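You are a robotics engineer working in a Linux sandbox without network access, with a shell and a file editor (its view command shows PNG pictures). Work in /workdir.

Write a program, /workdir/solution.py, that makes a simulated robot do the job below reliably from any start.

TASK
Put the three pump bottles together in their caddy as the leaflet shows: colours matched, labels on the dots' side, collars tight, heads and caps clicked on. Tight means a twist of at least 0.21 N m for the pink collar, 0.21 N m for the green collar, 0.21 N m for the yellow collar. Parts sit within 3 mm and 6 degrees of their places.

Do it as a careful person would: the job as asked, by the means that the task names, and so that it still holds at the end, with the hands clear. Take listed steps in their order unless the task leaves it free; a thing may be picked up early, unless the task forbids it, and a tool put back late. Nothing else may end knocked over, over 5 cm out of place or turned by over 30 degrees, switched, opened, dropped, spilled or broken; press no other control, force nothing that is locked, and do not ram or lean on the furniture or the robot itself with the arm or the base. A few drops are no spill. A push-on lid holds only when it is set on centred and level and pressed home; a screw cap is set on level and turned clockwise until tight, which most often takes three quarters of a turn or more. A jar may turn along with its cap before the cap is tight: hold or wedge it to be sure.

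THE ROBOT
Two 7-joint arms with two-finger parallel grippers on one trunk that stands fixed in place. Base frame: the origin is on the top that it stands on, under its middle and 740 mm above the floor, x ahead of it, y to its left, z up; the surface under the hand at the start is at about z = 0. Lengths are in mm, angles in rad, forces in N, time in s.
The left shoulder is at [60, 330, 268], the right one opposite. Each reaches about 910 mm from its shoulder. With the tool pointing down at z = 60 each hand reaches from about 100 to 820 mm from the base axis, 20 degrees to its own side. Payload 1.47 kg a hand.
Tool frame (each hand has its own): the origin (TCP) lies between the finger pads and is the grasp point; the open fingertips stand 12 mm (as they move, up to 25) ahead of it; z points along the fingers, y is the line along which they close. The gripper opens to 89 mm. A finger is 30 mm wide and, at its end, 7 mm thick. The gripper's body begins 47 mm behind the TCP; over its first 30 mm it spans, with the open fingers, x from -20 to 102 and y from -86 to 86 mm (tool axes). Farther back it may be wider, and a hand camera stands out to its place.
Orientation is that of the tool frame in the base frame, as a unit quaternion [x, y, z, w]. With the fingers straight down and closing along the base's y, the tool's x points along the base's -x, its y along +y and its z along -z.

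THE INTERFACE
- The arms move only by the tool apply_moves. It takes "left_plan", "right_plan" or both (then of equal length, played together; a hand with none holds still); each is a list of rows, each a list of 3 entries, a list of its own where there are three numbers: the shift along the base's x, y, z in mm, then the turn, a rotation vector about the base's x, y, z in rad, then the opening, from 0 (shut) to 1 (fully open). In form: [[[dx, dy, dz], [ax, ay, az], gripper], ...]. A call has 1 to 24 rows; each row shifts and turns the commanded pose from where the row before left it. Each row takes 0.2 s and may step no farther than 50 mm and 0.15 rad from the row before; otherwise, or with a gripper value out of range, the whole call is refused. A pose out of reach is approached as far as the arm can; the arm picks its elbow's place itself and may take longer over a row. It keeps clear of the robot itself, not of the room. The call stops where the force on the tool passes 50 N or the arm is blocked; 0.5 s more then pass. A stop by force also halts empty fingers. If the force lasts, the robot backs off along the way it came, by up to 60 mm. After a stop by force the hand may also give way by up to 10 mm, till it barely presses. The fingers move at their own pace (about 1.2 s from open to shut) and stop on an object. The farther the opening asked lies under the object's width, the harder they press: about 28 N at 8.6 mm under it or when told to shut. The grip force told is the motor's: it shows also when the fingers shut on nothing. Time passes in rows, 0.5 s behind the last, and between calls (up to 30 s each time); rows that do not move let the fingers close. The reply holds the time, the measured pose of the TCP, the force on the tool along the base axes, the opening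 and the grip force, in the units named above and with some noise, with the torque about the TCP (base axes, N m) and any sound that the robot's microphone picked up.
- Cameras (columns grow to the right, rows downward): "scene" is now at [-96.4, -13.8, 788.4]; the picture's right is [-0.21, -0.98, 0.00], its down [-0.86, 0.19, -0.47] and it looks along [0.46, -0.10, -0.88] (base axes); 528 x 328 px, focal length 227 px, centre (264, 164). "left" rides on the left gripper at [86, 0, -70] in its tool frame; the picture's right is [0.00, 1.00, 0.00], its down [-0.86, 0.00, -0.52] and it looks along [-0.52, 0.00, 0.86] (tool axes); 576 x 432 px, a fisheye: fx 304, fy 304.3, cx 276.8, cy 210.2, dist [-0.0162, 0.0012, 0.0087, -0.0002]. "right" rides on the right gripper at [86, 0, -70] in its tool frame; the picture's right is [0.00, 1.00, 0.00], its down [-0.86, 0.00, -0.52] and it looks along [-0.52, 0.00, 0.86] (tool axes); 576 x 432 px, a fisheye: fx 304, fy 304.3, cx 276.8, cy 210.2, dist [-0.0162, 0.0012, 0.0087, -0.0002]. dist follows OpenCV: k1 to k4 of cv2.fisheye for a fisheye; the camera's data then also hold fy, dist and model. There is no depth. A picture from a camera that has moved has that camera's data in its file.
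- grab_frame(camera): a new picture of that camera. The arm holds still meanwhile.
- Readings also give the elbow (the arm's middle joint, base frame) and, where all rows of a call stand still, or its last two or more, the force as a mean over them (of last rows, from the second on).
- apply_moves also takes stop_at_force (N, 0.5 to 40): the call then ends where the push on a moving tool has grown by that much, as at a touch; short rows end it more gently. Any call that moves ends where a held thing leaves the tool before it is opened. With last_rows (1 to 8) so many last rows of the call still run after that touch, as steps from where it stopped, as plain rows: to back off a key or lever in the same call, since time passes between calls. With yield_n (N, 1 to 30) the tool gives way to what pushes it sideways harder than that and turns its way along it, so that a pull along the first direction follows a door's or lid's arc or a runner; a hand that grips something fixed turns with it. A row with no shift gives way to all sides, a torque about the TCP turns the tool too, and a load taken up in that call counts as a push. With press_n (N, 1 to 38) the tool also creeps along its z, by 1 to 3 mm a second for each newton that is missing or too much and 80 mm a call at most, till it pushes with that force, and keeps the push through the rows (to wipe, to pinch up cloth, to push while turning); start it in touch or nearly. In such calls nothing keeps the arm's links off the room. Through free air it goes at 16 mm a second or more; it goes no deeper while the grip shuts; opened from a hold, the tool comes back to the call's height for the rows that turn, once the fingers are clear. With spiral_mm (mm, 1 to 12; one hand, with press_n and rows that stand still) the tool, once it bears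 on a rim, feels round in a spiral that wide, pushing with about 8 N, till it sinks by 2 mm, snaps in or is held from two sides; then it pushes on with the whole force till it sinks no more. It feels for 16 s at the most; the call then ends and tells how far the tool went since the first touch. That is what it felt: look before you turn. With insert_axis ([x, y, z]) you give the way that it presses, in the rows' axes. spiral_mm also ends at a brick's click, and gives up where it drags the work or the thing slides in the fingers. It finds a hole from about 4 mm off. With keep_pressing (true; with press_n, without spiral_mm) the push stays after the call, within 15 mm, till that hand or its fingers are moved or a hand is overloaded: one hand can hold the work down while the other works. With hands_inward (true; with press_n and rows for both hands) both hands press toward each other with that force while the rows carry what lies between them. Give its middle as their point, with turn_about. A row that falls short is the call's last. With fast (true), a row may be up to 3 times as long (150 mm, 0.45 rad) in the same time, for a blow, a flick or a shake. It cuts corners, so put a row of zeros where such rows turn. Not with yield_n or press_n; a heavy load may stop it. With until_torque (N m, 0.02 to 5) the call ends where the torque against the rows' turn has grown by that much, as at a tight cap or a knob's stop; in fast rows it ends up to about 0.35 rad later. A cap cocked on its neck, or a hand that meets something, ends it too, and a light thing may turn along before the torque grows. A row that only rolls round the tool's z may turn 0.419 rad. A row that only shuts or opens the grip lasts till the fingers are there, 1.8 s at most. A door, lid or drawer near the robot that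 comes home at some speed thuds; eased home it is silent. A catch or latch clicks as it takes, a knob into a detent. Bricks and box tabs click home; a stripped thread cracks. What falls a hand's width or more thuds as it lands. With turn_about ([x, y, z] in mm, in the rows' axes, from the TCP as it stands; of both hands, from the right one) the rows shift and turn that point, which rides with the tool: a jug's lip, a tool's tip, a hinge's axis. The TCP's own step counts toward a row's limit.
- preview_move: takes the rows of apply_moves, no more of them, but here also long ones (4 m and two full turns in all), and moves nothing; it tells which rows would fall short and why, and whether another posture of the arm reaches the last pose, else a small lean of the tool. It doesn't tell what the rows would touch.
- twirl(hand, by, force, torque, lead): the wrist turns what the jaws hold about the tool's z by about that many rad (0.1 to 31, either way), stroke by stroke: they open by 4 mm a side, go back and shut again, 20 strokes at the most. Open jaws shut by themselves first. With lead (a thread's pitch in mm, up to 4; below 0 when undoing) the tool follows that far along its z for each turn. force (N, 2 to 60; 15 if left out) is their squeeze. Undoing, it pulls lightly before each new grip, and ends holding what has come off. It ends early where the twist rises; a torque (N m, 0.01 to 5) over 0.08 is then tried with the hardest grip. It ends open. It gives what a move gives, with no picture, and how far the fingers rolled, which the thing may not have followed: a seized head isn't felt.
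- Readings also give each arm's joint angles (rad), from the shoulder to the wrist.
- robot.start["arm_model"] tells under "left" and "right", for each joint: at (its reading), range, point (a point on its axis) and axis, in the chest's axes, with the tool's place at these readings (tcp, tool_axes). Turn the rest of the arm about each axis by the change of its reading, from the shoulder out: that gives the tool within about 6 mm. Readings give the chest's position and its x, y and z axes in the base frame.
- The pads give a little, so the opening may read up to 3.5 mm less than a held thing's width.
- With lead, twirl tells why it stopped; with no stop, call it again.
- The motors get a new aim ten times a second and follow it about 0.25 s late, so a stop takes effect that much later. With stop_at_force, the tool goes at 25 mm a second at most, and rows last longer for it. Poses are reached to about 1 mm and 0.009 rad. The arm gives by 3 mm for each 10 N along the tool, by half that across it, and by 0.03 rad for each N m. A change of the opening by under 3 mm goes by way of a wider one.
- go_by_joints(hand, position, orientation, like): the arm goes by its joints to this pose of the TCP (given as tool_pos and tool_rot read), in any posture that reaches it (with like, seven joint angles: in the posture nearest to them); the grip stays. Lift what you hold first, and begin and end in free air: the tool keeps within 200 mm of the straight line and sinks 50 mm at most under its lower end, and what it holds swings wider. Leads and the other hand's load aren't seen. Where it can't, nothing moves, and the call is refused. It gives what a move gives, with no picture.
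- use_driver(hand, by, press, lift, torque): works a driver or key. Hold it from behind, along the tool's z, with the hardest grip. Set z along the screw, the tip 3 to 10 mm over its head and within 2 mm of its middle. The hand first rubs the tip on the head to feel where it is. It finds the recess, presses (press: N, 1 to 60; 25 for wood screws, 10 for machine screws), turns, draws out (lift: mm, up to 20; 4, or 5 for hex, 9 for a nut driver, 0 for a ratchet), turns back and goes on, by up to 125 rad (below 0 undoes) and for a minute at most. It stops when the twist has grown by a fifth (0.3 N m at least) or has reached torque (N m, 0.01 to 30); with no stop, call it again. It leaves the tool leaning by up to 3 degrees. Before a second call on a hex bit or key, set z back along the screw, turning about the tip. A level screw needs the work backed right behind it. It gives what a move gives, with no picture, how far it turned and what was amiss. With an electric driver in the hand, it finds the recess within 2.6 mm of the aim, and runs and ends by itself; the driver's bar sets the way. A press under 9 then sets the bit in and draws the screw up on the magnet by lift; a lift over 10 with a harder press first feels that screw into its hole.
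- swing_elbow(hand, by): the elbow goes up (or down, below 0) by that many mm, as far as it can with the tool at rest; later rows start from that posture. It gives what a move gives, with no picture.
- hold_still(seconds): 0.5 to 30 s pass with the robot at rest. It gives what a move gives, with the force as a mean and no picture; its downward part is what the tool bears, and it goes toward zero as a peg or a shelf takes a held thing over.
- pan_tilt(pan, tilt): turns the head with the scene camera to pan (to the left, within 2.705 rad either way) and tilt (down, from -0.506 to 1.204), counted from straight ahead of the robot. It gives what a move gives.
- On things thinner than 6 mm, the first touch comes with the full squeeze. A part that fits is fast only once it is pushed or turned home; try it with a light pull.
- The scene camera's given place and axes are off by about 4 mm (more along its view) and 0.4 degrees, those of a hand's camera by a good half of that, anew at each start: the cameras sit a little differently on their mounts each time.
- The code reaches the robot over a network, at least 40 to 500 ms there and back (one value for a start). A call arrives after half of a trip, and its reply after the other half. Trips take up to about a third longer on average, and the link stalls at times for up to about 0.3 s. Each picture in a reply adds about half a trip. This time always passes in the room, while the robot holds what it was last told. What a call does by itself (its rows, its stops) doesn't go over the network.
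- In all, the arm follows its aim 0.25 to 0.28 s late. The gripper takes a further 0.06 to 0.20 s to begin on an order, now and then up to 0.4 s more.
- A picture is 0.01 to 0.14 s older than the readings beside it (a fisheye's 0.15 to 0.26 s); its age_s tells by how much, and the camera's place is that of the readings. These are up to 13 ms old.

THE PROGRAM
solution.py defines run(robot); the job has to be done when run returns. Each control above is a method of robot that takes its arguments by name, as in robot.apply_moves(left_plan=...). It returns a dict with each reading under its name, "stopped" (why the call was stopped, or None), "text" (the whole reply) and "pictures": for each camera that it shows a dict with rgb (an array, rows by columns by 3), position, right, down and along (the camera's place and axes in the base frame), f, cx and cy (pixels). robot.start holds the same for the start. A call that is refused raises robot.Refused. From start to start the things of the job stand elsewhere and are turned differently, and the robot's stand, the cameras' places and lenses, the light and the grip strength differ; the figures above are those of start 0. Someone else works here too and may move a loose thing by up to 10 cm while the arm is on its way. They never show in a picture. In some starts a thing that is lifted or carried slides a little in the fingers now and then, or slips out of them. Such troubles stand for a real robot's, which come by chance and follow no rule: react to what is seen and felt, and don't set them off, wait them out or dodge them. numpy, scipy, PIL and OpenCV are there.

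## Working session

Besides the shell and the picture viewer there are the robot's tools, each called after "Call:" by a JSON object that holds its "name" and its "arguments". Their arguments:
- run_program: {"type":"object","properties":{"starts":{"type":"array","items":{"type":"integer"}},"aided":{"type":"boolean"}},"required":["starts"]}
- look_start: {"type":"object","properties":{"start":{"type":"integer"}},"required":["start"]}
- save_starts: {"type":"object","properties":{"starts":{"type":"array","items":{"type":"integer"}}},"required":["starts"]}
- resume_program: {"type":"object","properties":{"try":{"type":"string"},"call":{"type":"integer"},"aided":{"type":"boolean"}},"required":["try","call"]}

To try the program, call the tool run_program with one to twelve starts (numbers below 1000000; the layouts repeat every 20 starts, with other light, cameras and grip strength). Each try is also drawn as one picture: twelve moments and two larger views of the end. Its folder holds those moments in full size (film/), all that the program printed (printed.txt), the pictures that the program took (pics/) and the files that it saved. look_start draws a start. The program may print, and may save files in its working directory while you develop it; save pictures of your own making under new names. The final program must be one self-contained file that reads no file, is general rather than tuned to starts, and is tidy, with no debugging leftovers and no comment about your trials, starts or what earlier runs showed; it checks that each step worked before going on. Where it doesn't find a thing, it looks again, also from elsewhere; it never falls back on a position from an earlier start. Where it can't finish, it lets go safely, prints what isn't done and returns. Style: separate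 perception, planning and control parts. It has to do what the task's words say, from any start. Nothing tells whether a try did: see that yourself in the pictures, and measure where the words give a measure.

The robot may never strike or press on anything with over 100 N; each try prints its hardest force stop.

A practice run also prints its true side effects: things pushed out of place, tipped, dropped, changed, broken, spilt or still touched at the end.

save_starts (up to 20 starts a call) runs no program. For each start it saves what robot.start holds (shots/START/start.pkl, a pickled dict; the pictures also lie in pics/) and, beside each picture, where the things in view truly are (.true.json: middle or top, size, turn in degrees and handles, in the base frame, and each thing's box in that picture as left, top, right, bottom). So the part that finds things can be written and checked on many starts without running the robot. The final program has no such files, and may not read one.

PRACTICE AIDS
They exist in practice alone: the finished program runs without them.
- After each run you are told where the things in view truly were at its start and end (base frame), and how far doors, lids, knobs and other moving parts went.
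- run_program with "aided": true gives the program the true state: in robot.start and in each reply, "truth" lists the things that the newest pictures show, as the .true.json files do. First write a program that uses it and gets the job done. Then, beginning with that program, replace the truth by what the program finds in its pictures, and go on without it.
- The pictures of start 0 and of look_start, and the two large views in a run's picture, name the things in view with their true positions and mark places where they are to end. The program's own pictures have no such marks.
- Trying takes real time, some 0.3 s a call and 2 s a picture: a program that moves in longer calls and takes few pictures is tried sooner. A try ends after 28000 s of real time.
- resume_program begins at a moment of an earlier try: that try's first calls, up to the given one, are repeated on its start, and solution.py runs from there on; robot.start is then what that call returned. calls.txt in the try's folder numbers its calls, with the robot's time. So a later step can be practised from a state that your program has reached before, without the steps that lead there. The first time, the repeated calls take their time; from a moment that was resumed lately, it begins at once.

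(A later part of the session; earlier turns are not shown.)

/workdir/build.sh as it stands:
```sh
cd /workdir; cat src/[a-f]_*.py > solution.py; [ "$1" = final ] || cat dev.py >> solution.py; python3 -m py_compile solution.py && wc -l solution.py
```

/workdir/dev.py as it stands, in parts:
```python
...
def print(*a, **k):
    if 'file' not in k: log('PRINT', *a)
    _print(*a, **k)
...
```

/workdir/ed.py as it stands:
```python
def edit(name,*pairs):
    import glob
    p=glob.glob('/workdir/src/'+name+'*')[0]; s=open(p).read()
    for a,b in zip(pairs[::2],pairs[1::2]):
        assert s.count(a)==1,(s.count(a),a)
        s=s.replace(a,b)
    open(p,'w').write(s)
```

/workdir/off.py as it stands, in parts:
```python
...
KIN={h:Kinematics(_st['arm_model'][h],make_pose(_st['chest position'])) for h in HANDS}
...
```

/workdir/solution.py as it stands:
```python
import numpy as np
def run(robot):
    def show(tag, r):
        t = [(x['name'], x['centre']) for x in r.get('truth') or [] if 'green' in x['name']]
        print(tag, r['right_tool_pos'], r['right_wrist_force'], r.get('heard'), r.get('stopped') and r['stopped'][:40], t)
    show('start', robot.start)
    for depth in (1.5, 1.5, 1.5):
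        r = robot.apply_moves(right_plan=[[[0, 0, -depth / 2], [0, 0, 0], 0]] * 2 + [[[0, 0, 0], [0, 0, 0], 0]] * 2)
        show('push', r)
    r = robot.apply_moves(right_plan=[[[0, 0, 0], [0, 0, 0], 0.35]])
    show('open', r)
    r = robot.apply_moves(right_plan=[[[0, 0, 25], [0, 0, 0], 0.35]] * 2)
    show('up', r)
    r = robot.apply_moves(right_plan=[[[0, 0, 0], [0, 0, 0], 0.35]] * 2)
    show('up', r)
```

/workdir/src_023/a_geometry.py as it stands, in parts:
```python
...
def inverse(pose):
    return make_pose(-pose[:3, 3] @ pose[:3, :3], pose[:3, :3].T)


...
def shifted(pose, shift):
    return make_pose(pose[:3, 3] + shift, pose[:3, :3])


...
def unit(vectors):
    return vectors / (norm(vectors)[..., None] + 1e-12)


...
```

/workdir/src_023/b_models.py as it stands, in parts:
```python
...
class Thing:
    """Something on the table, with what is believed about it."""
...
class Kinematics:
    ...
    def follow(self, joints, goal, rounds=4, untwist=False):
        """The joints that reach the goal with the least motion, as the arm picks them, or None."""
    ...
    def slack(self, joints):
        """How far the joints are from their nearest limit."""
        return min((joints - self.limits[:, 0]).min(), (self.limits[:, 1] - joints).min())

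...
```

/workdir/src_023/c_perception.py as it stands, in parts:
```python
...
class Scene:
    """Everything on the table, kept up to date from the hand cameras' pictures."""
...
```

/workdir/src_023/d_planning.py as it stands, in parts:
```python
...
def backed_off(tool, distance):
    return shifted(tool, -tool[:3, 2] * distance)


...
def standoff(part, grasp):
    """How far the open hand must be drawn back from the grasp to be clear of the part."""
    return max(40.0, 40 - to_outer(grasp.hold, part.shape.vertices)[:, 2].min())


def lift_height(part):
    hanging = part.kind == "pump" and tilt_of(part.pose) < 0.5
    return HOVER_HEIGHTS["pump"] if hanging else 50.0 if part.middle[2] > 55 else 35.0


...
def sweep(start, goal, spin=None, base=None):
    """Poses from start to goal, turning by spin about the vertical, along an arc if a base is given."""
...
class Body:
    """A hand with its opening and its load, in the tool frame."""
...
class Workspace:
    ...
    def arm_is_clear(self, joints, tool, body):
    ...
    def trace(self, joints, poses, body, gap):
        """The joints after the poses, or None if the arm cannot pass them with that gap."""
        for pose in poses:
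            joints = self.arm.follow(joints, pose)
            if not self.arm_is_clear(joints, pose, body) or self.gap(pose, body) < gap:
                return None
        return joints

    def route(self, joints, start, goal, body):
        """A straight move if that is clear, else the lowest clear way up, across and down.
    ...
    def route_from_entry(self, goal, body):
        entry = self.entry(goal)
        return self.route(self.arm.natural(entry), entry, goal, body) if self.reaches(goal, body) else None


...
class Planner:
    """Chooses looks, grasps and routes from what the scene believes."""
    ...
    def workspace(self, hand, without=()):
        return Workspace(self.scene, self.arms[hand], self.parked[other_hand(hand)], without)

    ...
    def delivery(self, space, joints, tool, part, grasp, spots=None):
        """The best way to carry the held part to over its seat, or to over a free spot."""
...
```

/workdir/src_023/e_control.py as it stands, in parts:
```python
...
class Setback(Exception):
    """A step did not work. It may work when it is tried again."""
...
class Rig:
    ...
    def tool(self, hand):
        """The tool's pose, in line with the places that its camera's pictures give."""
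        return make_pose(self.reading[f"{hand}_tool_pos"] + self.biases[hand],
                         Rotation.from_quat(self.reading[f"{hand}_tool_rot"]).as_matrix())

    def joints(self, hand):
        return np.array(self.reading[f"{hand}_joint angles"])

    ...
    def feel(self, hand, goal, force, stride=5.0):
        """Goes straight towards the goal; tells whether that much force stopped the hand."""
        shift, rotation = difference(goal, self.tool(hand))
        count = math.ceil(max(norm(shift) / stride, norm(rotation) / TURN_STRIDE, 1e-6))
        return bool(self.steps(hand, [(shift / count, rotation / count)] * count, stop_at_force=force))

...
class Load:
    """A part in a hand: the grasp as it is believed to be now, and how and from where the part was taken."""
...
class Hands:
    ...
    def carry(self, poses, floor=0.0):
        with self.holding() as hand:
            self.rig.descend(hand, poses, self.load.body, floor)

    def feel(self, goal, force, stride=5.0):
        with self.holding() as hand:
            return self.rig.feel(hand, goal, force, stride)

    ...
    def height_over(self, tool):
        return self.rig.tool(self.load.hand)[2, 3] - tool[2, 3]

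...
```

```bash
cd /workdir; cat ed.py; python3 - <<'EOF'
from ed import edit
edit('e_', '''        """Pushes a head or a cap down; tells whether it clicked."""''', '''        """Pushes a head or a cap down till it clicks, and then on to its stop; tells whether it clicked."""''',
'''        if self.rig.snapped and self.height_over(tool) > 2:
            self.feel(tool, 5.0, 1.0)
''', '''        if self.rig.snapped:
            self.feel(shifted(tool, Z * -3.5), 7.0, 1.0)
''')
edit('f_', '3.5, 0.09, 0.06', '3.5, 0.09, 0.05')
EOF
sh build.sh; cat lab.py | head -60; grep -B6 -A8 "no clear way" runs/023_start145/log.txt | cut -c1-200
```

```text
def edit(name,*pairs):
    import glob
    p=glob.glob('/workdir/src/'+name+'*')[0]; s=open(p).read()
    for a,b in zip(pairs[::2],pairs[1::2]):
        assert s.count(a)==1,(s.count(a),a)
        s=s.replace(a,b)
    open(p,'w').write(s)
2737 solution.py
from top import *
import json,glob
def picview(sc,run,n,width=89):
    f=glob.glob(f'{run}/pics/{n:03d}_*.png')[0]; p=json.load(open(f[:-3]+'json')); p['rgb']=cv2.imread(f)[...,::-1]
    h='left' if 'left' in f.split('/')[-1] else 'right'
    T=make_pose(p['position'],Rotation.from_matrix(np.column_stack([p['right'],p['down'],p['along']])).as_matrix())@inverse(CAMERA_MOUNT)
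    m=[l for l in open(run+'/calls.log') if l.startswith(f'{n-1} ')]
    if m: width=float(m[0].split(' w ')[1].split()[0])
    pl=Planner(sc,KIN); o=other_hand(h); q=KIN[h].natural(T)
    S=[Solid.of(finger_blocks(width)).at(T),Solid.of(KIN[o].blocks(KIN[o].natural(pl.parks[o]))),Body(89).solid.at(pl.parks[o])]+([Solid.of(KIN[h].blocks(q))] if q is not None else [])
    v=sc.add_view(h,p,Solid.union(S)); v.name=n; v.tool=T; return v
def picnums(run): return [n for n in sorted(int(f.split('/')[-1].split('_')[0]) for f in glob.glob(run+'/pics/*.png')) if n>0 and glob.glob(f'{run}/pics/{n:03d}_[lr]*.png')]
def surveyed(run,n=16):
    sc=Scene()
    for k in picnums(run)[:n]: picview(sc,run,k)
    sc.learn_table_colour(); return sc
import functools,ast,re
@functools.lru_cache(None)
def _maps(run):
    g=[int(l.split()[0]) for l in open(run+'/calls.txt') if 'grab_frame' in l]
    W={}
    for l in open(run+'/calls.log'):
        if ' w ' in l: W[int(l.split()[0])]=float(l.split(' w ')[1].split()[0])
    return g,picnums(run),W
def byview(sc,run,k,load=None):
    g,p,W=_maps(run); n=p[k]
    f=glob.glob(f'{run}/pics/{n:03d}_*.png')[0]; pic=json.load(open(f[:-3]+'json')); pic['rgb']=cv2.imread(f)[...,::-1]
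    h='left' if 'left' in f.split('/')[-1] else 'right'
    T=make_pose(pic['position'],Rotation.from_matrix(np.column_stack([pic['right'],pic['down'],pic['along']])).as_matrix())@inverse(CAMERA_MOUNT)
    pl=Planner(sc,KIN); o=other_hand(h); q=KIN[h].natural(T)
    S=[Solid.of(finger_blocks(W.get(g[k]-1,89))).at(T),Solid.of(KIN[o].blocks(KIN[o].natural(pl.parks[o]))),Body(89).solid.at(pl.parks[o])]+([Solid.of(KIN[h].blocks(q))] if q is not None else [])
    v=sc.add_view(h,pic,Solid.union(S)); v.name=k; v.tool=T; v.call=g[k]; return v
def viewof(run,call): return int(np.searchsorted(_maps(run)[0],call,'right'))-1
def scene_of(run):
    f='/tmp/u_'+run.split('/')[-1]+'.pkl'
    if os.path.exists(f):
        sc=pickle.load(open(f,'rb'))
        for t in [sc.caddy,sc.rack,sc.leaflet,sc.post,*sc.boards,*sc.parts.values()]: t.shape=SHAPES[t.kind]
        return sc
    sc=Scene()
    for k in range(16): byview(sc,run,k)
    sc.find_furniture(); sc.find_parts()
    for k in range(16,24): byview(sc,run,k)
    sc.calibrate(); sc.orient_caddy(); pickle.dump(sc,open(f,'wb')); return sc
def stage(sc,kind,col):
    for k in STEPS:
        for c in COLOURS:
            p=sc.parts[k,c]
            if (k,c)==(kind,col): return p
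            p.pose=sc.seat(p); p.seated=True
def whole(v,text=''):
    im=np.clip(v.image[...,::-1]*1.4,0,255).astype(np.uint8); cv2.putText(im,f'{v.name} #{v.call} {text}',(3,14),0,.5,(0,255,255)); return im
629s #398 seat_offset yellow pump [-1.7  1.3  0. ] err[ 2.2  0.2 -0.6] tilt 0+0 
629s #398 install yellow pump seated=True err[ 2.2  0.2 -0.6] tilt 0+0

643s #408 update pink collar q0.79 lead1.66 since0 err[ 0.9 -0.2  0. ] tilt 0+0 
643s #408 grasp pink collar right tilt30>30 open45 (3s cpu)
660s #417 pick w30.1 err[ 0.1 -0.2 -0.7] tilt 0+0 
660s #417 SETBACK there is no clear way to carry it
662s #420 fit_hold v80 d[-1.6  0.3  0.2] [ 0.  -0.8 -0. ] err[ 0.1  1.3 -0.3] tilt 0+1 
675s #431 update pink collar q0.81 lead1.67 since81 err[ 0.9 -0.2  0. ] tilt 0+0 
675s #431 grasp pink collar right tilt30>30 open45 (3s cpu)
690s #439 pick w30.4 err[ 0.4 -0.   0. ] tilt 0+0 
700s #444 fit_hold v84 d[-0.4  0.3 -0.2] [ 0.1 -0.9 -0.1] err[-0.6 -0.3 -0.1] tilt 0+1 
711s #455 update pink collar q0.75 lead1.55 since85 err[ 0.7 -0.3 -0. ] tilt 0+0 
711s #455 grasp pink collar right tilt0>seat open45 
729s #465 pick w30.9 err[ 1.2 -0.1 -0.4] tilt 0+0 
--
1279s #639 seat_offset yellow collar [0.1 0.8 0. ] err[ 0.4 -0.4 -0.1] tilt 0+0 
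1279s #639 install yellow collar seated=True err[ 0.4 -0.4 -0.1] tilt 0+0

1288s #647 update pink head q0.79 lead0.87 since0 err[ 0.7  0.6 -0.5] tilt 0+0 yaw-0 
1288s #647 grasp pink head right tilt30>30 open37 (4s cpu)
1310s #655 pick w21.6 err[-1.7 -1.  -0.2] tilt 0+0 yaw+1 
1310s #655 SETBACK there is no clear way to carry it
1312s #658 fit_hold v114 d[-0.7  2.1  0.3] [-0.1 -1.9  0.2] err[ 0.4 -1.  -0.1] tilt 0+2 yaw+1 
1326s #669 update pink head q0.79 lead0.67 since115 err[ 1.4  0.2 -0.5] tilt 0+0 yaw-0 
1326s #669 grasp pink head right tilt37>38 open31 (6s cpu)
1350s #679 pick w16.8 err[ 0.8 -0.8  0.5] tilt 1-1 yaw+3 
1361s #684 fit_hold v118 d[-0.3  0.   0.2] [-0.  -0.1  0.2] err[-0.2 -1.1 -0.1] tilt 1-1 yaw+3 
1387s #700 update pink head q0.79 lead1.53 since119 err[ 0.9 -0.1 -0.5] tilt 0+0 yaw-0 
1387s #700 grasp pink head right tilt0>seat open31 
1416s #716 fit_hold v122 d[-0.2 -0.1  0.2] [ 0.  -0.1  0.5] err[ 1.1 -1.  -0.2] tilt 0+0 yaw+0 
```

```bash
cd /workdir; grep "SETBACK" runs/02[0-3]_*/log.txt | sed 's/.*SETBACK//' | sort | uniq -c | sort -rn; ls runs/*/deliver_*
```

```text
     37  it is no longer where it was
     11  it is not to be seen
      9  there is no clear way to carry it
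      3  the arm fell short
      3  its bottle is not in its place
      3  it slipped out of the fingers
      2  the right hand did not arrive (stopped in row 1 (right hand): the force on the tool changed by as much as was asked; the commanded pose now lies on the row's line, as far
      2  apply_moves was refused: row 4 steps farther than a row can; nothing moved
      2  apply_moves was refused: row 21 steps farther than a row can; nothing moved
      2  apply_moves was refused: row 1 steps farther than a row can; nothing moved
      1  the right hand did not arrive (stopped in row 4 (right hand): the held thing left the tool; the commanded pose is now the measured one)
      1  the left hand did not arrive (stopped in row 16 (left hand): the held thing left the tool; the commanded pose is now the measured one)
      1  the left hand did not arrive (stopped in row 13 (left hand): the held thing left the tool; the commanded pose is now the measured one)
      1  it lies otherwise than it seemed
      1  apply_moves was refused: row 3 steps farther than a row can; nothing moved
runs/023_start145/deliver_417.txt
runs/023_start145/deliver_655.txt
```

```bash
cd /workdir; cat top.py; cat > dlv.py <<'EOF'
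from top import *
import json, sys
def load(f):
    s=json.load(open(f)); sc=Scene(); sc.table=np.array(s['table'])
    sc.boards=[Thing('board',None,np.array(b)) for b in s['boards']]
    allt={t.name:t for t in [sc.caddy,sc.rack,sc.leaflet,sc.post,*sc.parts.values()]}
    for n,(p,se) in s['things'].items():
        if n in allt: allt[n].pose=np.array(p); allt[n].seated=se
    return s,sc
for f in sys.argv[1:]:
    s,sc=load(f); pl=Planner(sc,KIN); part=sc.parts[tuple(s['key'])]; hand=s['hand']
    g=Grasp(np.array(s['hold']),s['width'],s['opening'],None if s['attitude'] is None else np.array(s['attitude']))
    sp=pl.workspace(hand); tool=np.array(s['tool']); q=np.array(s['joints'])
    print(f,hand,part.name,'tool',tool[:3,3],'q',np.round(q,2).tolist(),'slack',sp.arm.slack(q), 'clear',sp.arm_is_clear(q,tool,Body(g.width,part,g.hold)),'gap',sp.gap(tool,Body(g.width,part,g.hold)))
    print(' delivery',pl.delivery(sp,q,tool,part,g) is not None)
    pose,hold,width=s['planned']; pose=np.array(pose); hold=np.array(hold)
    t0=pose@inverse(hold); g0=g._replace(hold=hold,width=width); p0=part.at(pose)
    hover=backed_off(t0,standoff(p0,g0)); lifted=shifted(t0,Z*lift_height(p0))
    r=sp.route_from_entry(hover,Body(g.opening)); q0=sp.trace(r.joints,sweep(hover,t0)+sweep(t0,lifted),Body(g.opening),1)
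    print(' planned tool',lifted[:3,3],np.round(q0,2).tolist(),pl.delivery(sp,q0,lifted,part,g0) is not None, 'with real q',pl.delivery(sp,q,tool,part,g0) is not None,'with planned q, real grasp',pl.delivery(sp,q0,lifted,part,g) is not None)
    qq=q
    for k in range(1,8):
        up=shifted(tool,Z*k*25); qq=sp.arm.follow(qq,up); print('  ',k,qq is not None and (np.round(qq,2).tolist(),round(sp.arm.slack(qq),2),sp.arm_is_clear(qq,up,Body(g.width,part,g.hold))))
        if qq is None: break
EOF
python3 dlv.py runs/023_start145/deliver_*.txt
```

```text
from off import *
COL={'pink':(160,90,255),'green':(60,200,60),'yellow':(0,220,240),None:(130,130,130),'wood':(120,160,200)}
def top(sc,centre=(360,-100),span=1300,px=800,tools=()):
    im=np.full((px,px,3),40,np.uint8); k=px/span
    f=lambda P:np.column_stack([px/2-(P[:,1]-centre[1])*k,px/2-(P[:,0]-centre[0])*k]).round().astype(np.int32)
    for th in sc.boards+sorted(sc.things(),key=lambda t:t.middle[2]):
        for b in th.shape.blocks:
            h=cv2.convexHull(f(to_outer(th.pose,b.vertices())))
            cv2.fillConvexPoly(im,h,COL[th.colour] if th.kind!='cap' else tuple(int(c*.5+120) for c in COL[th.colour])); cv2.polylines(im,[h],True,(0,0,0))
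        if th.kind in('caddy','bottle'): p=f(to_outer(th.pose,np.array([[0,-38 if th.kind=='caddy' else -23,50]])))[0]; cv2.circle(im,tuple(map(int,p)),3,(255,255,255),-1)
    for a in KIN.values(): cv2.circle(im,tuple(map(int,f(a.base[None])[0])),int(64*k),(200,200,200),1)
    for T,op in tools:
        for b in finger_blocks(op)+HAND_BODY+HAND_CAMERA: cv2.polylines(im,[cv2.convexHull(f(to_outer(T,b.vertices())))],True,(255,255,0))
    return im
def load(s):
    sc=pickle.load(open(f'/tmp/sc{s}.pkl','rb'))
    for p in sc.parts.values(): p.shape=SHAPES[p.kind]
    return sc
runs/023_start145/deliver_417.txt right pink collar tool [  96.26 -430.08   64.98] q [-1.29, -0.53, -0.08, 3.04, 0.03, 1.15, 0.1] slack 0.21505000000000019 clear True gap 6.751870078875712
 delivery False
 planned tool [  97.2  -430.48   65.43] [-1.31, -0.53, -0.04, 3.04, 0.05, 1.15, 0.1] True with real q False with planned q, real grasp True
   1 ([-1.29, -0.63, -0.08, 3.01, 0.03, 1.28, 0.11], np.float64(0.25), True)
   2 ([-1.3, -0.71, -0.07, 2.97, 0.03, 1.4, 0.12], np.float64(0.29), True)
   3 ([-1.3, -0.77, -0.07, 2.92, 0.03, 1.51, 0.13], np.float64(0.34), True)
   4 ([-1.3, -0.82, -0.07, 2.87, 0.03, 1.61, 0.14], np.float64(0.39), True)
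   5 ([-1.3, -0.84, -0.06, 2.81, 0.03, 1.69, 0.14], np.float64(0.45), True)
   6 ([-1.29, -0.86, -0.06, 2.75, 0.03, 1.77, 0.15], np.float64(0.51), True)
   7 ([-1.29, -0.87, -0.06, 2.68, 0.04, 1.85, 0.15], np.float64(0.58), True)
runs/023_start145/deliver_655.txt right pink head tool [  70.17 -220.76   66.13] q [1.52, -0.57, 0.26, 3.05, 0.0, 1.14, -0.28] slack 0.2050500000000004 clear True gap 12.404549715200886
 delivery False
 planned tool [  69.82 -220.68   66.07] [1.45, -0.57, 0.35, 3.05, 0.05, 1.14, -0.33] True with real q True with planned q, real grasp False
   1 ([1.53, -0.68, 0.25, 3.02, 0.0, 1.28, -0.31], np.float64(0.23), True)
   2 ([1.54, -0.76, 0.23, 2.98, -0.0, 1.4, -0.33], np.float64(0.27), True)
   3 ([1.54, -0.82, 0.22, 2.94, -0.01, 1.5, -0.34], np.float64(0.32), True)
   4 ([1.54, -0.86, 0.21, 2.88, -0.02, 1.6, -0.36], np.float64(0.38), True)
   5 ([1.53, -0.89, 0.2, 2.82, -0.03, 1.68, -0.37], np.float64(0.44), True)
   6 ([1.53, -0.9, 0.19, 2.76, -0.04, 1.76, -0.38], np.float64(0.5), True)
   7 ([1.53, -0.9, 0.18, 2.69, -0.05, 1.83, -0.39], np.float64(0.57), True)
```

```bash
cd /workdir; cat >> dlv.py <<'EOF'
    b=Body(g.width,part,g.hold)
    print(' gaps up',[round(sp.gap(shifted(tool,Z*k*28),b),1) for k in range(12)])
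    out=unit((tool[:3,3]-sp.arm.base)*[1,1,0])
    for d in (3,8,15):
        st=shifted(tool,out*d); q1=sp.trace(q,sweep(tool,st),b,2)
        print(' out',d,q1 is not None and pl.delivery(sp,q1,st,part,g) is not None)
EOF
python3 dlv.py runs/023_start145/deliver_*.txt | grep -v "^   "
```

```text
runs/023_start145/deliver_417.txt right pink collar tool [  96.26 -430.08   64.98] q [-1.29, -0.53, -0.08, 3.04, 0.03, 1.15, 0.1] slack 0.21505000000000019 clear True gap 6.751870078875712
 delivery False
 planned tool [  97.2  -430.48   65.43] [-1.31, -0.53, -0.04, 3.04, 0.05, 1.15, 0.1] True with real q False with planned q, real grasp True
 gaps up [np.float64(6.8), np.float64(6.8), np.float64(1.8), np.float64(1.8), np.float64(1.8), np.float64(1.8), np.float64(1.8), np.float64(1.8), np.float64(1.8), np.float64(1.8), np.float64(2.0), np.float64(12.5)]
 out 3 True
 out 8 True
 out 15 True
runs/023_start145/deliver_655.txt right pink head tool [  70.17 -220.76   66.13] q [1.52, -0.57, 0.26, 3.05, 0.0, 1.14, -0.28] slack 0.2050500000000004 clear True gap 12.404549715200886
 delivery False
 planned tool [  69.82 -220.68   66.07] [1.45, -0.57, 0.35, 3.05, 0.05, 1.14, -0.33] True with real q True with planned q, real grasp False
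 gaps up [np.float64(12.4), np.float64(9.2), np.float64(1.9), np.float64(1.9), np.float64(1.9), np.float64(1.9), np.float64(1.9), np.float64(1.9), np.float64(1.9), np.float64(1.9), np.float64(2.5), np.float64(24.7)]
 out 3 True
 out 8 True
 out 15 True
```

```bash
cd /workdir; python3 - <<'EOF'
from ed import edit
edit('d_', '''    def leads_on(self, part):
''', '''    def onward(self, load, joints, tool):
        """The delivery of a load from where it is; where that is too cramped, after a small step."""
        space = self.workspace(load.hand)
        outward = unit((tool[:3, 3] - space.arm.base) * [1, 1, 0])
        for step in (0, 8, -8):
            start = shifted(tool, outward * step)
            if step == 0 or space.trace(joints, [start], load.body, TIGHT_GAP) is not None:
                delivery = self.delivery(space, joints, start, load.part, load.grasp)
                if delivery is not None:
                    return Delivery(Route([start] + delivery.route.poses, delivery.route.joints), delivery.goal)
        return None

    def leads_on(self, part):
''')
edit('e_', '''        load, space = self.load, self.planner.workspace(self.load.hand)
        delivery = self.planner.delivery(space, self.rig.joints(load.hand), self.rig.tool(load.hand),
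                                         load.part, load.grasp)
        if delivery is None:
            raise Setback("there is no clear way to carry it")
        self.carry(delivery.route.poses, space.floor)
''', '''        hand = self.load.hand
        delivery = self.planner.onward(self.load, self.rig.joints(hand), self.rig.tool(hand))
        if delivery is None:
            raise Setback("there is no clear way to carry it")
        self.carry(delivery.route.poses, self.planner.workspace(hand).floor)
''')
EOF
sh build.sh; cat >> dlv.py <<'EOF'
    L=Load(hand,part,g,tool@g.hold); print(' onward',pl.onward(L,q,tool) is not None)
EOF
python3 dlv.py runs/023_start145/deliver_*.txt | grep onward; cat src/c_perception.py | sed -n 1,450p
```

```text
2748 solution.py


# ======================================================================================
# Perception
# ======================================================================================

EDGE_BIAS = 0.4  # px by which a coloured outline shows inside its true place
EDGE_NOISE = 0.45  # px
NO_MATCH, FAIR_FIT, GOOD_FIT = 0.22, 0.38, 0.52  # shares of an outline that lie on edges in the pictures

# What is expected of a pose: it is near the anchor, with these spreads of shift and turn along the axes.
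Prior = namedtuple("Prior", "anchor axes spread")
Edges = namedtuple("Edges", "points normals offsets expected")
# quality is the share of an outline that lies on edges, lead tells how surely the part's sides are told
# apart, and merit ranks rival fits.
Fit = namedtuple("Fit", "merit quality lead pose")
NO_FIT = Fit(0.0, 0.0, 0.0, None)
# By how much a part stands above its seat, leans, and is turned about the vertical.
Offset = namedtuple("Offset", "height lean turn")


def layer(logs, name):
    """Brightness or the strength of a colour, from log RGB values relative to the table's."""
    if name == "luma":
        return logs.mean(-1)
    red, blue = logs[..., 0] - logs[..., 1], logs[..., 2] - logs[..., 1]
    if name == "pink":
        return np.maximum(0.88 * red + 0.47 * blue, 0)
    if name == "green":
        return np.maximum(-0.9 * red - 0.2 * blue, 0)
    if name == "yellow":
        return np.maximum(-0.9 * blue - 1.35 * abs(red), 0)
    return np.clip(0.55 * red - 0.83 * blue, 0, 0.25)


class Camera:
    """What is learnt about a hand's camera: how it sits on its mount, and the table's colour in it."""

    def __init__(self):
        self.offset = np.eye(4)
        self.balance(np.full(3, 110.0))

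    def balance(self, table_colour):
        levels = np.arange(256)[:, None, None] / table_colour
        self.logs = np.log(0.92 * levels + 0.08).astype(np.float32)


class View:
    """A picture from a hand's camera, with the robot's shape when it was taken."""

    def __init__(self, picture, camera, robot_solid, number):
        self.image = np.ascontiguousarray(picture["rgb"], np.uint8)
        self.camera, self.robot_solid, self.number = camera, robot_solid, number
        axes = np.column_stack([picture["right"], picture["down"], picture["along"]])
        self.told_pose = make_pose(picture["position"], Rotation.from_matrix(axes).as_matrix())
        self.focal = np.array([picture["f"], picture["fy"]])
        self.centre = np.array([picture["cx"], picture["cy"]])
        self.distortion = np.append(np.asarray(picture["dist"])[::-1], 1.0)

    @property
    def pose(self):
        return self.told_pose @ self.camera.offset

    @property
    def eye(self):
        return self.pose[:3, 3]

    def project(self, points):
        """The pixels of the points, and which of them fall into the usable part of the picture."""
        local = to_inner(self.pose, points)
        radius = np.hypot(local[..., 0], local[..., 1]) + 1e-9
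        angle = np.arctan2(radius, local[..., 2])
        scale = angle * np.polyval(self.distortion, np.minimum(angle, 1.3) ** 2) / radius
        pixels = local[..., :2] * scale[..., None] * self.focal + self.centre
        inside = (abs(pixels - [288, 193]) < [282, 187]).all(-1) & (angle < 1.0)
        return pixels, inside

    def rays(self, pixels):
        flat = (pixels - self.centre) / self.focal
        radius = norm(flat) + 1e-9
        angle = radius
        for _ in range(5):
            angle = radius / np.polyval(self.distortion, angle ** 2)
        local = np.concatenate([flat * (np.sin(angle) / radius)[..., None], np.cos(angle)[..., None]], -1)
        return local @ self.pose[:3, :3].T

    def colours(self, pixels):
        """RGB values at a two-dimensional array of pixels."""
        return cv2.remap(self.image, pixels.astype(np.float32), None, cv2.INTER_LINEAR)

    def layer(self, name, colours=None):
        return layer(cv2.LUT(self.image if colours is None else colours, self.camera.logs), name)

    def free_pixels(self, solid):
        """A coarse mask of the pixels that do not show the solid."""
        height, width = self.image.shape[:2]
        columns, rows = np.meshgrid(np.arange(4, width, 8), np.arange(4, height, 8))
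        ends = self.eye + self.rays(np.column_stack([columns.ravel(), rows.ravel()]))
        free = np.isinf(solid.first_hit(self.eye, ends, 2.0)).reshape(rows.shape)
        return cv2.resize(free.astype(np.float32), (width, height))

    def cover(self, things):
        """A mask of the pixels that the things take up."""
        mask = np.zeros(self.image.shape[:2], np.uint8)
        for thing in things:
            for block in thing.shape.blocks:
                pixels, inside = self.project(to_outer(thing.pose, block.corners))
                if inside.any():
                    cv2.fillConvexPoly(mask, cv2.convexHull(pixels.round().astype(np.int32)), 1)
        return cv2.dilate(mask, np.ones((5, 5), np.uint8)) > 0


def vote(evidence, points, doubt=0.6):
    """The weighted mean of image values at the points, over (view, values, weights) triples."""
    total, weight = np.zeros(points.shape[:-1]), np.full(points.shape[:-1], doubt)
    for view, values, weights in evidence:
        pixels, inside = view.project(points)
        columns, rows = (pixels[inside] + 0.5).astype(int).T
        total[inside] += values[rows, columns] * weights[rows, columns]
        weight[inside] += weights[rows, columns]
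    return total / weight


def peaks(scores, count, spacing):
    """The indices of the highest local maxima."""
    indices = np.argwhere(scores >= ndimage.maximum_filter(scores, spacing))
    return [tuple(index) for index in indices[np.argsort(-scores[tuple(indices.T)])[:count]]]


# ---- Outlines and edges --------------------------------------------------------------

def outline(thing, view):
    """Points on the thing's outline, their outward normals, which are white, and which have it behind them."""
    shape, eye = thing.shape, to_inner(thing.pose, view.eye)
    axes = axes_along(shape.middle - eye)
    step = np.clip(shape.size * view.focal[0] / norm(shape.middle - eye) / 16, 1.5, 5)
    points, tangents, white, backed = [], [], [], []
    for block, vertices in zip(shape.contours, shape.contour_vertices):
        flat = (vertices - eye) @ axes
        flat = flat[:, :2] / np.maximum(flat[:, 2:], 20) * view.focal[0]
        starts = cv2.convexHull(flat.astype(np.float32), returnPoints=False)[:, 0]
        ends = np.roll(starts, -1)
        lengths = norm(flat[ends] - flat[starts]) + 1e-9
        marks = np.arange(0, lengths.sum(), step)
        sides = np.minimum(np.searchsorted(lengths.cumsum(), marks, "right"), len(starts) - 1)
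        along = vertices[ends[sides]] - vertices[starts[sides]]
        found = vertices[ends[sides]] - along * ((lengths.cumsum()[sides] - marks) / lengths[sides])[:, None]
        hits = np.full(len(found), np.inf)
        if shape.contours is shape.blocks and len(shape.blocks) > 1:
            others = shape.solid.only([not other.white and other is not block for other in shape.blocks])
            hits = others.first_hit(eye, found, -0.8 if block.white else 0.2)
        keep = hits > 0.999 if block.white else np.isinf(hits)
        points.append(found[keep])
        tangents.append(along[keep])
        white.append(np.full(keep.sum(), block.white))
        backed.append(np.isfinite(hits[keep]))
    points = np.vstack(points)
    normals = unit(np.cross(np.vstack(tangents), points - eye))
    return to_outer(thing.pose, points), normals @ thing.pose[:3, :3].T, np.concatenate(white), np.concatenate(backed)


def find_edges(thing, view, others, twins, reach):
    """Looks for the thing's outline within reach (px) of where it is expected.

    Points behind other things are left out. White points count only against the thing's own colour,
    coloured ones only against anything else.
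    The normals come back scaled to px per mm, the offsets in px.
    """
    points, normals, white, backed = outline(thing, view)
    eye = view.eye
    pixels, usable = view.project(points)
    usable &= others.first_hit(eye, points, 0.5) > 1
    usable &= view.robot_solid.first_hit(eye, points, 0.5) > 1
    if white.any():
        backed |= np.isfinite(twins.first_hit(eye, points, -0.8))
    usable &= np.where(white, backed, np.isinf(twins.first_hit(eye, points, 0.8)))
    points, normals, white, pixels = points[usable], normals[usable], white[usable], pixels[usable]
    if not len(points):
        return Edges(points, normals, np.zeros(0), 0)
    scale = view.focal[0] / norm(points - eye)
    outward = view.project(points + normals / scale[:, None])[0] - pixels
    steps = np.arange(-reach - 4, reach + 4.1, 0.5)
    colours = view.colours(pixels[:, None] + steps[:, None] * outward[:, None])
    if thing.colour:
        values = view.layer(thing.colour, colours) * np.where(white, -0.6, 1)[:, None]
        contrast = (values[:, 3:-13] + values[:, 5:-11] - values[:, 11:-5] - values[:, 13:-3]) / 2
        least = 0.35 * thing.shape.tint * np.where(white, 0.4, 1)
    else:
        values = view.layer("luma", colours)
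        contrast, least = abs(values[:, 6:-10] - values[:, 10:-6]), 0.07
    best = (contrast * (1 - 0.4 * (steps[8:-8] / reach) ** 2)).argmax(1)
    rows = np.arange(len(points))
    window = colours[rows[:, None], best[:, None] + np.arange(2, 15)].astype(float)
    inner, outer = window[:, :2].mean(1), window[:, -2:].mean(1)
    step = inner - outer
    share = ((window - outer[:, None]) * step[:, None]).sum(2) / (norm(step)[:, None] ** 2 + 1e-6)
    fine = (np.clip(share, -0.2, 1.2)[:, 1:-1].sum(1) - 5.5) * 0.5
    found = (contrast[rows, best] > least) & (abs(fine) < 1.6) & (norm(step) > 7)
    offsets = steps[best + 8] + fine + (EDGE_BIAS * ~white if thing.colour else 0)
    return Edges(points[found], (normals * scale[:, None])[found], offsets[found], len(points))


def edge_weights(edges, thing):
    """How much each edge counts; many points on one outline are not independent."""
    weight = min(1, thing.shape.size ** 0.5 * 4 / max(edges.expected, 1)) / EDGE_NOISE ** 2
    return np.full(len(edges.offsets), weight)


def edge_slopes(edges, pivot):
    """How the edges' places change with a shift and a turn about the pivot."""
    return np.hstack([edges.normals, np.cross(edges.points - pivot, edges.normals)])


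def robust_step(slopes, offsets, weights, stiffness, pull, tolerance):
    """Weighted least squares with a prior, giving way to outliers."""
    step = np.zeros(len(pull))
    for _ in range(4):
        weighted = slopes.T * weights / (1 + ((offsets - slopes @ step) / tolerance) ** 2) ** 2
        step = np.linalg.solve(weighted @ slopes + stiffness, weighted @ offsets + stiffness @ pull)
    return step


def loose_prior(pose, shift=15.0, angle=0.3):
    return Prior(pose, np.eye(3), [shift] * 3 + [angle] * 3)


def upright_prior(pose):
    """The prior for something that stands on the table."""
    anchor = make_pose(pose[:3, 3] * [1, 1, 0], turn(Z * heading(pose[:3, 0])))
    return Prior(anchor, np.eye(3), [15, 15, 0.1, 0.002, 0.002, 0.3])


# ---- Candidate poses -----------------------------------------------------------------

def trial_rotations(kind):
    """Ways that a part may stand, lean or lie, grouped by tilt."""
    spins = circle(24)[:6] if kind == "bottle" else [0]
    groups = [[turn(Z * spin) for spin in spins]]
    sectors = circle(24).reshape(2, 4, 3).swapaxes(0, 1)
    for tilts, ways in [([25, 47, 68], circle(24))] + [([90], sector) for sector in sectors]:
        groups.append([turn(Z * way) @ turn(Y * math.radians(tilt)) for tilt in tilts for way in ways.flat])
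    return groups


def template(shape, step):
    """Points inside and just outside the coloured blocks, relative to the middle, with their weights."""
    solid = shape.solid.only([not block.white for block in shape.blocks])
    span = np.arange(-80, 80, step)
    points = lattice(span, span, span).reshape(-1, 3)
    distances = solid.distance(points + shape.middle)
    pick = np.random.default_rng(0).permutation
    core = pick(points[(distances < -1) & (distances > -3 * step)])[:120]
    shell = pick(points[(distances > step) & (distances < 2.6 * step)])[:120]
    return np.vstack([core, shell]), np.repeat([1 / len(core), -0.7 / len(shell)], [len(core), len(shell)])


def match_template(evidence, thing, place, supports):
    """The best poses near a place, one for each group of tilts, from where the colour fills space."""
    shape = thing.shape
    step, roam = (4.0, 7) if shape.size > 30 and thing.kind != "pump" else (2.5, 5)
    points, weights = template(shape, step)
    reach = math.ceil(norm(points).max() / step) + 1
    trials = [[(rotation, support - ((shape.vertices - shape.middle) @ rotation[2]).min())
               for rotation in group for support in supports(rotation)] for group in trial_rotations(thing.kind)]
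    heights = [height for group in trials for _, height in group]
    span = np.arange(-reach - roam, reach + roam + 1) * step
    levels = np.arange(min(heights) - reach * step, max(heights) + (reach + 1) * step, step)
    volume = vote(evidence, lattice(place[0] + span, place[1] + span, levels))
    strides = np.array(volume.strides) // volume.itemsize
    shifts = lattice(np.arange(-roam, roam + 1), np.arange(-roam, roam + 1), [0]).reshape(-1, 3)
    bases = ((shifts + [reach + roam, reach + roam, 0]) @ strides).astype(int)
    matches = []
    for group in filter(None, trials):
        best = []
        for rotation, height in group:
            cells = np.round((points @ rotation.T + (height - levels[0]) * Z) / step).astype(int) @ strides
            scores = volume.ravel()[bases[:, None] + cells] @ weights
            middle = [place[0], place[1], height] + shifts[scores.argmax()] * step
            best.append((scores.max(), make_pose(middle - rotation @ shape.middle, rotation)))
        matches.append(max(best, key=lambda match: match[0]))
    return matches


def triangulate_features(views):
    """Points in space at which the pictures show the same small pattern."""
    detector, matcher = cv2.SIFT_create(700, contrastThreshold=0.02), cv2.BFMatcher()
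    features = []
    for view in views:
        spots, codes = detector.detectAndCompute(cv2.cvtColor(view.image, cv2.COLOR_RGB2GRAY), None)
        if len(spots) > 10:
            features.append((view.eye, view.rays(np.array([spot.pt for spot in spots])), codes))
    points = [np.zeros((0, 3))]
    for (eye_a, rays_a, codes_a), (eye_b, rays_b, codes_b) in itertools.combinations(features, 2):
        pairs = [(first.queryIdx, first.trainIdx) for first, second in matcher.knnMatch(codes_a, codes_b, 2)
                 if first.distance < 0.8 * second.distance]
        if not pairs:
            continue
        a, b = rays_a[[pair[0] for pair in pairs]], rays_b[[pair[1] for pair in pairs]]
        across = np.cross(a, b)
        range_a = (np.cross(eye_b - eye_a, b) * across).sum(1) / (norm(across) ** 2 + 1e-9)
        gap = abs(unit(across) @ (eye_b - eye_a))
        points.append((eye_a + a * range_a[:, None])[(gap < 4) & (range_a > 100) & (norm(across) > 0.15)])
    return np.vstack(points)


# ---- The scene -----------------------------------------------------------------------

class Scene:
    """Everything on the table, kept up to date from the hand cameras' pictures."""

    def __init__(self):
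        self.cameras = {hand: Camera() for hand in HANDS}
        self.views = []
        self.view_count = 0
        self.table = np.array([[-50.0, -700.0], [630.0, 500.0]])  # opposite corners, cautious till measured
        self.caddy = Thing("caddy")
        self.parts = {(kind, colour): Thing(kind, colour) for kind in STEPS for colour in COLOURS}
        self.boards = []
        self.leaflet, self.rack = Thing("leaflet"), Thing("rack")
        self.post = Thing("post", pose=np.eye(4))

    def add_view(self, hand, picture, robot_solid):
        view = View(picture, self.cameras[hand], robot_solid, self.view_count)
        self.views = self.views[-44:] + [view]
        self.view_count += 1
        return view

    def table_grid(self, step, z, margin=10.0):
        (near, right), (far, left) = self.table + [[margin], [-margin]]
        return lattice(np.arange(near, far, step), np.arange(right, left, step), [z])[:, :, 0]

    def walls(self):
        """The x of the back wall and the y of the side wall, on the safe side."""
        return self.table[1, 0] - 8, self.table[0, 1] - SIDE_WALL_GAP + 8

    def things(self, without=()):
        """All things whose place is known, except the boards."""
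        things = [self.caddy, self.leaflet, self.rack, self.post, *self.parts.values()]
        names = [thing.name for thing in without]
        return [thing for thing in things if thing.pose is not None and thing.name not in names]

    def moved(self, thing, pose):
        """Notes that the earlier pictures no longer hold for the thing."""
        thing.pose, thing.since = pose, self.view_count

    def lose(self, part, place):
        """Notes that the part has to be looked for, beginning at the place."""
        self.moved(part, None)
        part.last_place = place

    def seat(self, part):
        """The part's pose in the finished set, centred on what it goes onto."""
        seat = self.caddy.pose @ make_pose((POCKETS[part.colour], 0, SEAT_HEIGHTS[part.kind]))
        base = self.parts["pump" if part.kind == "head" else "bottle", part.colour]
        if base.seated and base is not part:
            seat[:2, 3] = base.pose[:2, 3]
        return seat

    def loose_parts(self):
        return [part for part in self.parts.values() if part.pose is not None and not part.seated]

    def foresee(self, part):
        """A copy of the scene in which the parts that come before this one are seated."""
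        future = copy.copy(self)
        future.parts = {key: copy.copy(each) for key, each in self.parts.items()}
        for each in itertools.takewhile(lambda each: each.name != part.name, future.parts.values()):
            each.pose, each.seated = future.seat(each), True
        return future

    def views_of(self, thing, count=6):
        """The nearest pictures that show the thing where it is now."""
        middle = thing.middle
        views = [view for view in self.views if view.number >= thing.since and view.project(middle)[1]]
        return sorted(views, key=lambda view: norm(view.eye - middle))[:count]

    def supports(self, place):
        """The heights of the surfaces on which something near the place may rest."""
        outside = min(((abs(to_inner(board.pose, place)) - board.shape.blocks[0].half)[:2].max()
                       for board in self.boards), default=math.inf)
        heights = [0.0] * int(outside > -30) + [BOARD_HEIGHT] * int(outside < 30)
        if self.caddy.pose is not None and self.caddy.solid.distance(place[None] * [1, 1, 0])[0] < 5:
            heights += [SEAT_HEIGHTS["bottle"], CADDY_HEIGHT]
        return heights

    # -- Fitting outlines to edges

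    def edges(self, thing, views, reach):
        others = self.things([thing])
        twins = Solid.union(other.solid for other in others if thing.colour and other.colour == thing.colour)
        boards = [board.shape.solid.at(shifted(board.pose, Z * -1.5)) for board in self.boards]
        solid = Solid.union([other.solid for other in others] + boards)
        return [find_edges(thing, view, solid, twins, reach) for view in views]

    def fit(self, jobs, reaches, calibrate=False):
        """Moves things, and if asked the cameras too, till their outlines lie on edges in the pictures.

        Each job is a thing with its views and its prior.
        """
        cameras = list(self.cameras.values()) if calibrate else []
        size = 6 * (len(jobs) + len(cameras))
        for reach in reaches:
            stiffness, pull, rows = np.zeros((size, size)), np.zeros(size), []
            for index, (thing, views, prior) in enumerate(jobs):
                own = slice(6 * index, 6 * index + 6)
                axes = np.kron(np.eye(2), prior.axes)
                stiffness[own, own] = axes / np.square(prior.spread) @ axes.T
                pull[own] = np.concatenate([to_outer(prior.anchor, thing.shape.middle) - thing.middle,
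                                            difference(prior.anchor, thing.pose)[1]])
                for view, edges in zip(views, self.edges(thing, views, reach)):
                    slopes = np.zeros((len(edges.offsets), size))
                    slopes[:, own] = edge_slopes(edges, thing.middle)
                    if calibrate:
                        start = 6 * (len(jobs) + cameras.index(view.camera))
                        to_camera = np.kron(np.eye(2), view.pose[:3, :3])
                        slopes[:, start:start + 6] = -edge_slopes(edges, view.eye) @ to_camera
                    rows.append((slopes, edges.offsets, edge_weights(edges, thing)))
            for index, camera in enumerate(cameras, len(jobs)):
                own = slice(6 * index, 6 * index + 6)
                stiffness[own, own] = np.diag(np.repeat([3.0, 0.005], 3) ** -2)
                pull[own] = np.concatenate(difference(np.eye(4), camera.offset))
            if not rows:
                return
            step = robust_step(*map(np.concatenate, zip(*rows)), stiffness, pull, 0.5 + reach / 2).reshape(-1, 6)
            for (thing, _, _), change in zip(jobs, step):
                thing.pose = shifted(turned(thing.pose, change[3:], thing.middle), change[:3])
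            for camera, change in zip(cameras, step[len(jobs):]):
                camera.offset = camera.offset @ make_pose(change[:3], turn(change[3:]))

    def quality(self, thing, views):
        """The share of the thing's visible outline that lies on edges in the pictures."""
        edges = self.edges(thing, views, 3)
        on_edge = sum(np.exp(-(each.offsets / 1.3) ** 2).sum() for each in edges)
        return on_edge / (sum(each.expected for each in edges) + 5)

    def mark_score(self, thing, pose, views, marks=None):
        """How well the pictures show labels, nozzles, rims and holes where this pose puts them."""
        others = Solid.union(other.solid for other in self.things([thing]))
        body = thing.shape.solid.only([0]).at(pose)
        score = 0.0
        for mark in marks or thing.shape.marks:
            name = thing.colour if mark.layer == "tint" else mark.layer
            points = to_outer(pose, mark.points)
            total, weight = 0.0, 0.04
            for view in views:
                pixels, seen = view.project(points)
                towards = view.eye - points
                if mark.normals is None:
                    weights = np.isinf(body.first_hit(view.eye, points, 1.5)) * 1.0
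                else:
                    weights = np.maximum((mark.normals @ pose[:3, :3].T * unit(towards)).sum(1) - 0.2, 0)Traceback (most recent call last):
  File "/workdir/dlv.py", line 31, in <module>
    L=Load(hand,part,g,tool@g.hold); print(' onward',pl.onward(L,q,tool) is not None)
      ^^^^
NameError: name 'Load' is not defined. Did you mean: 'load'?
```

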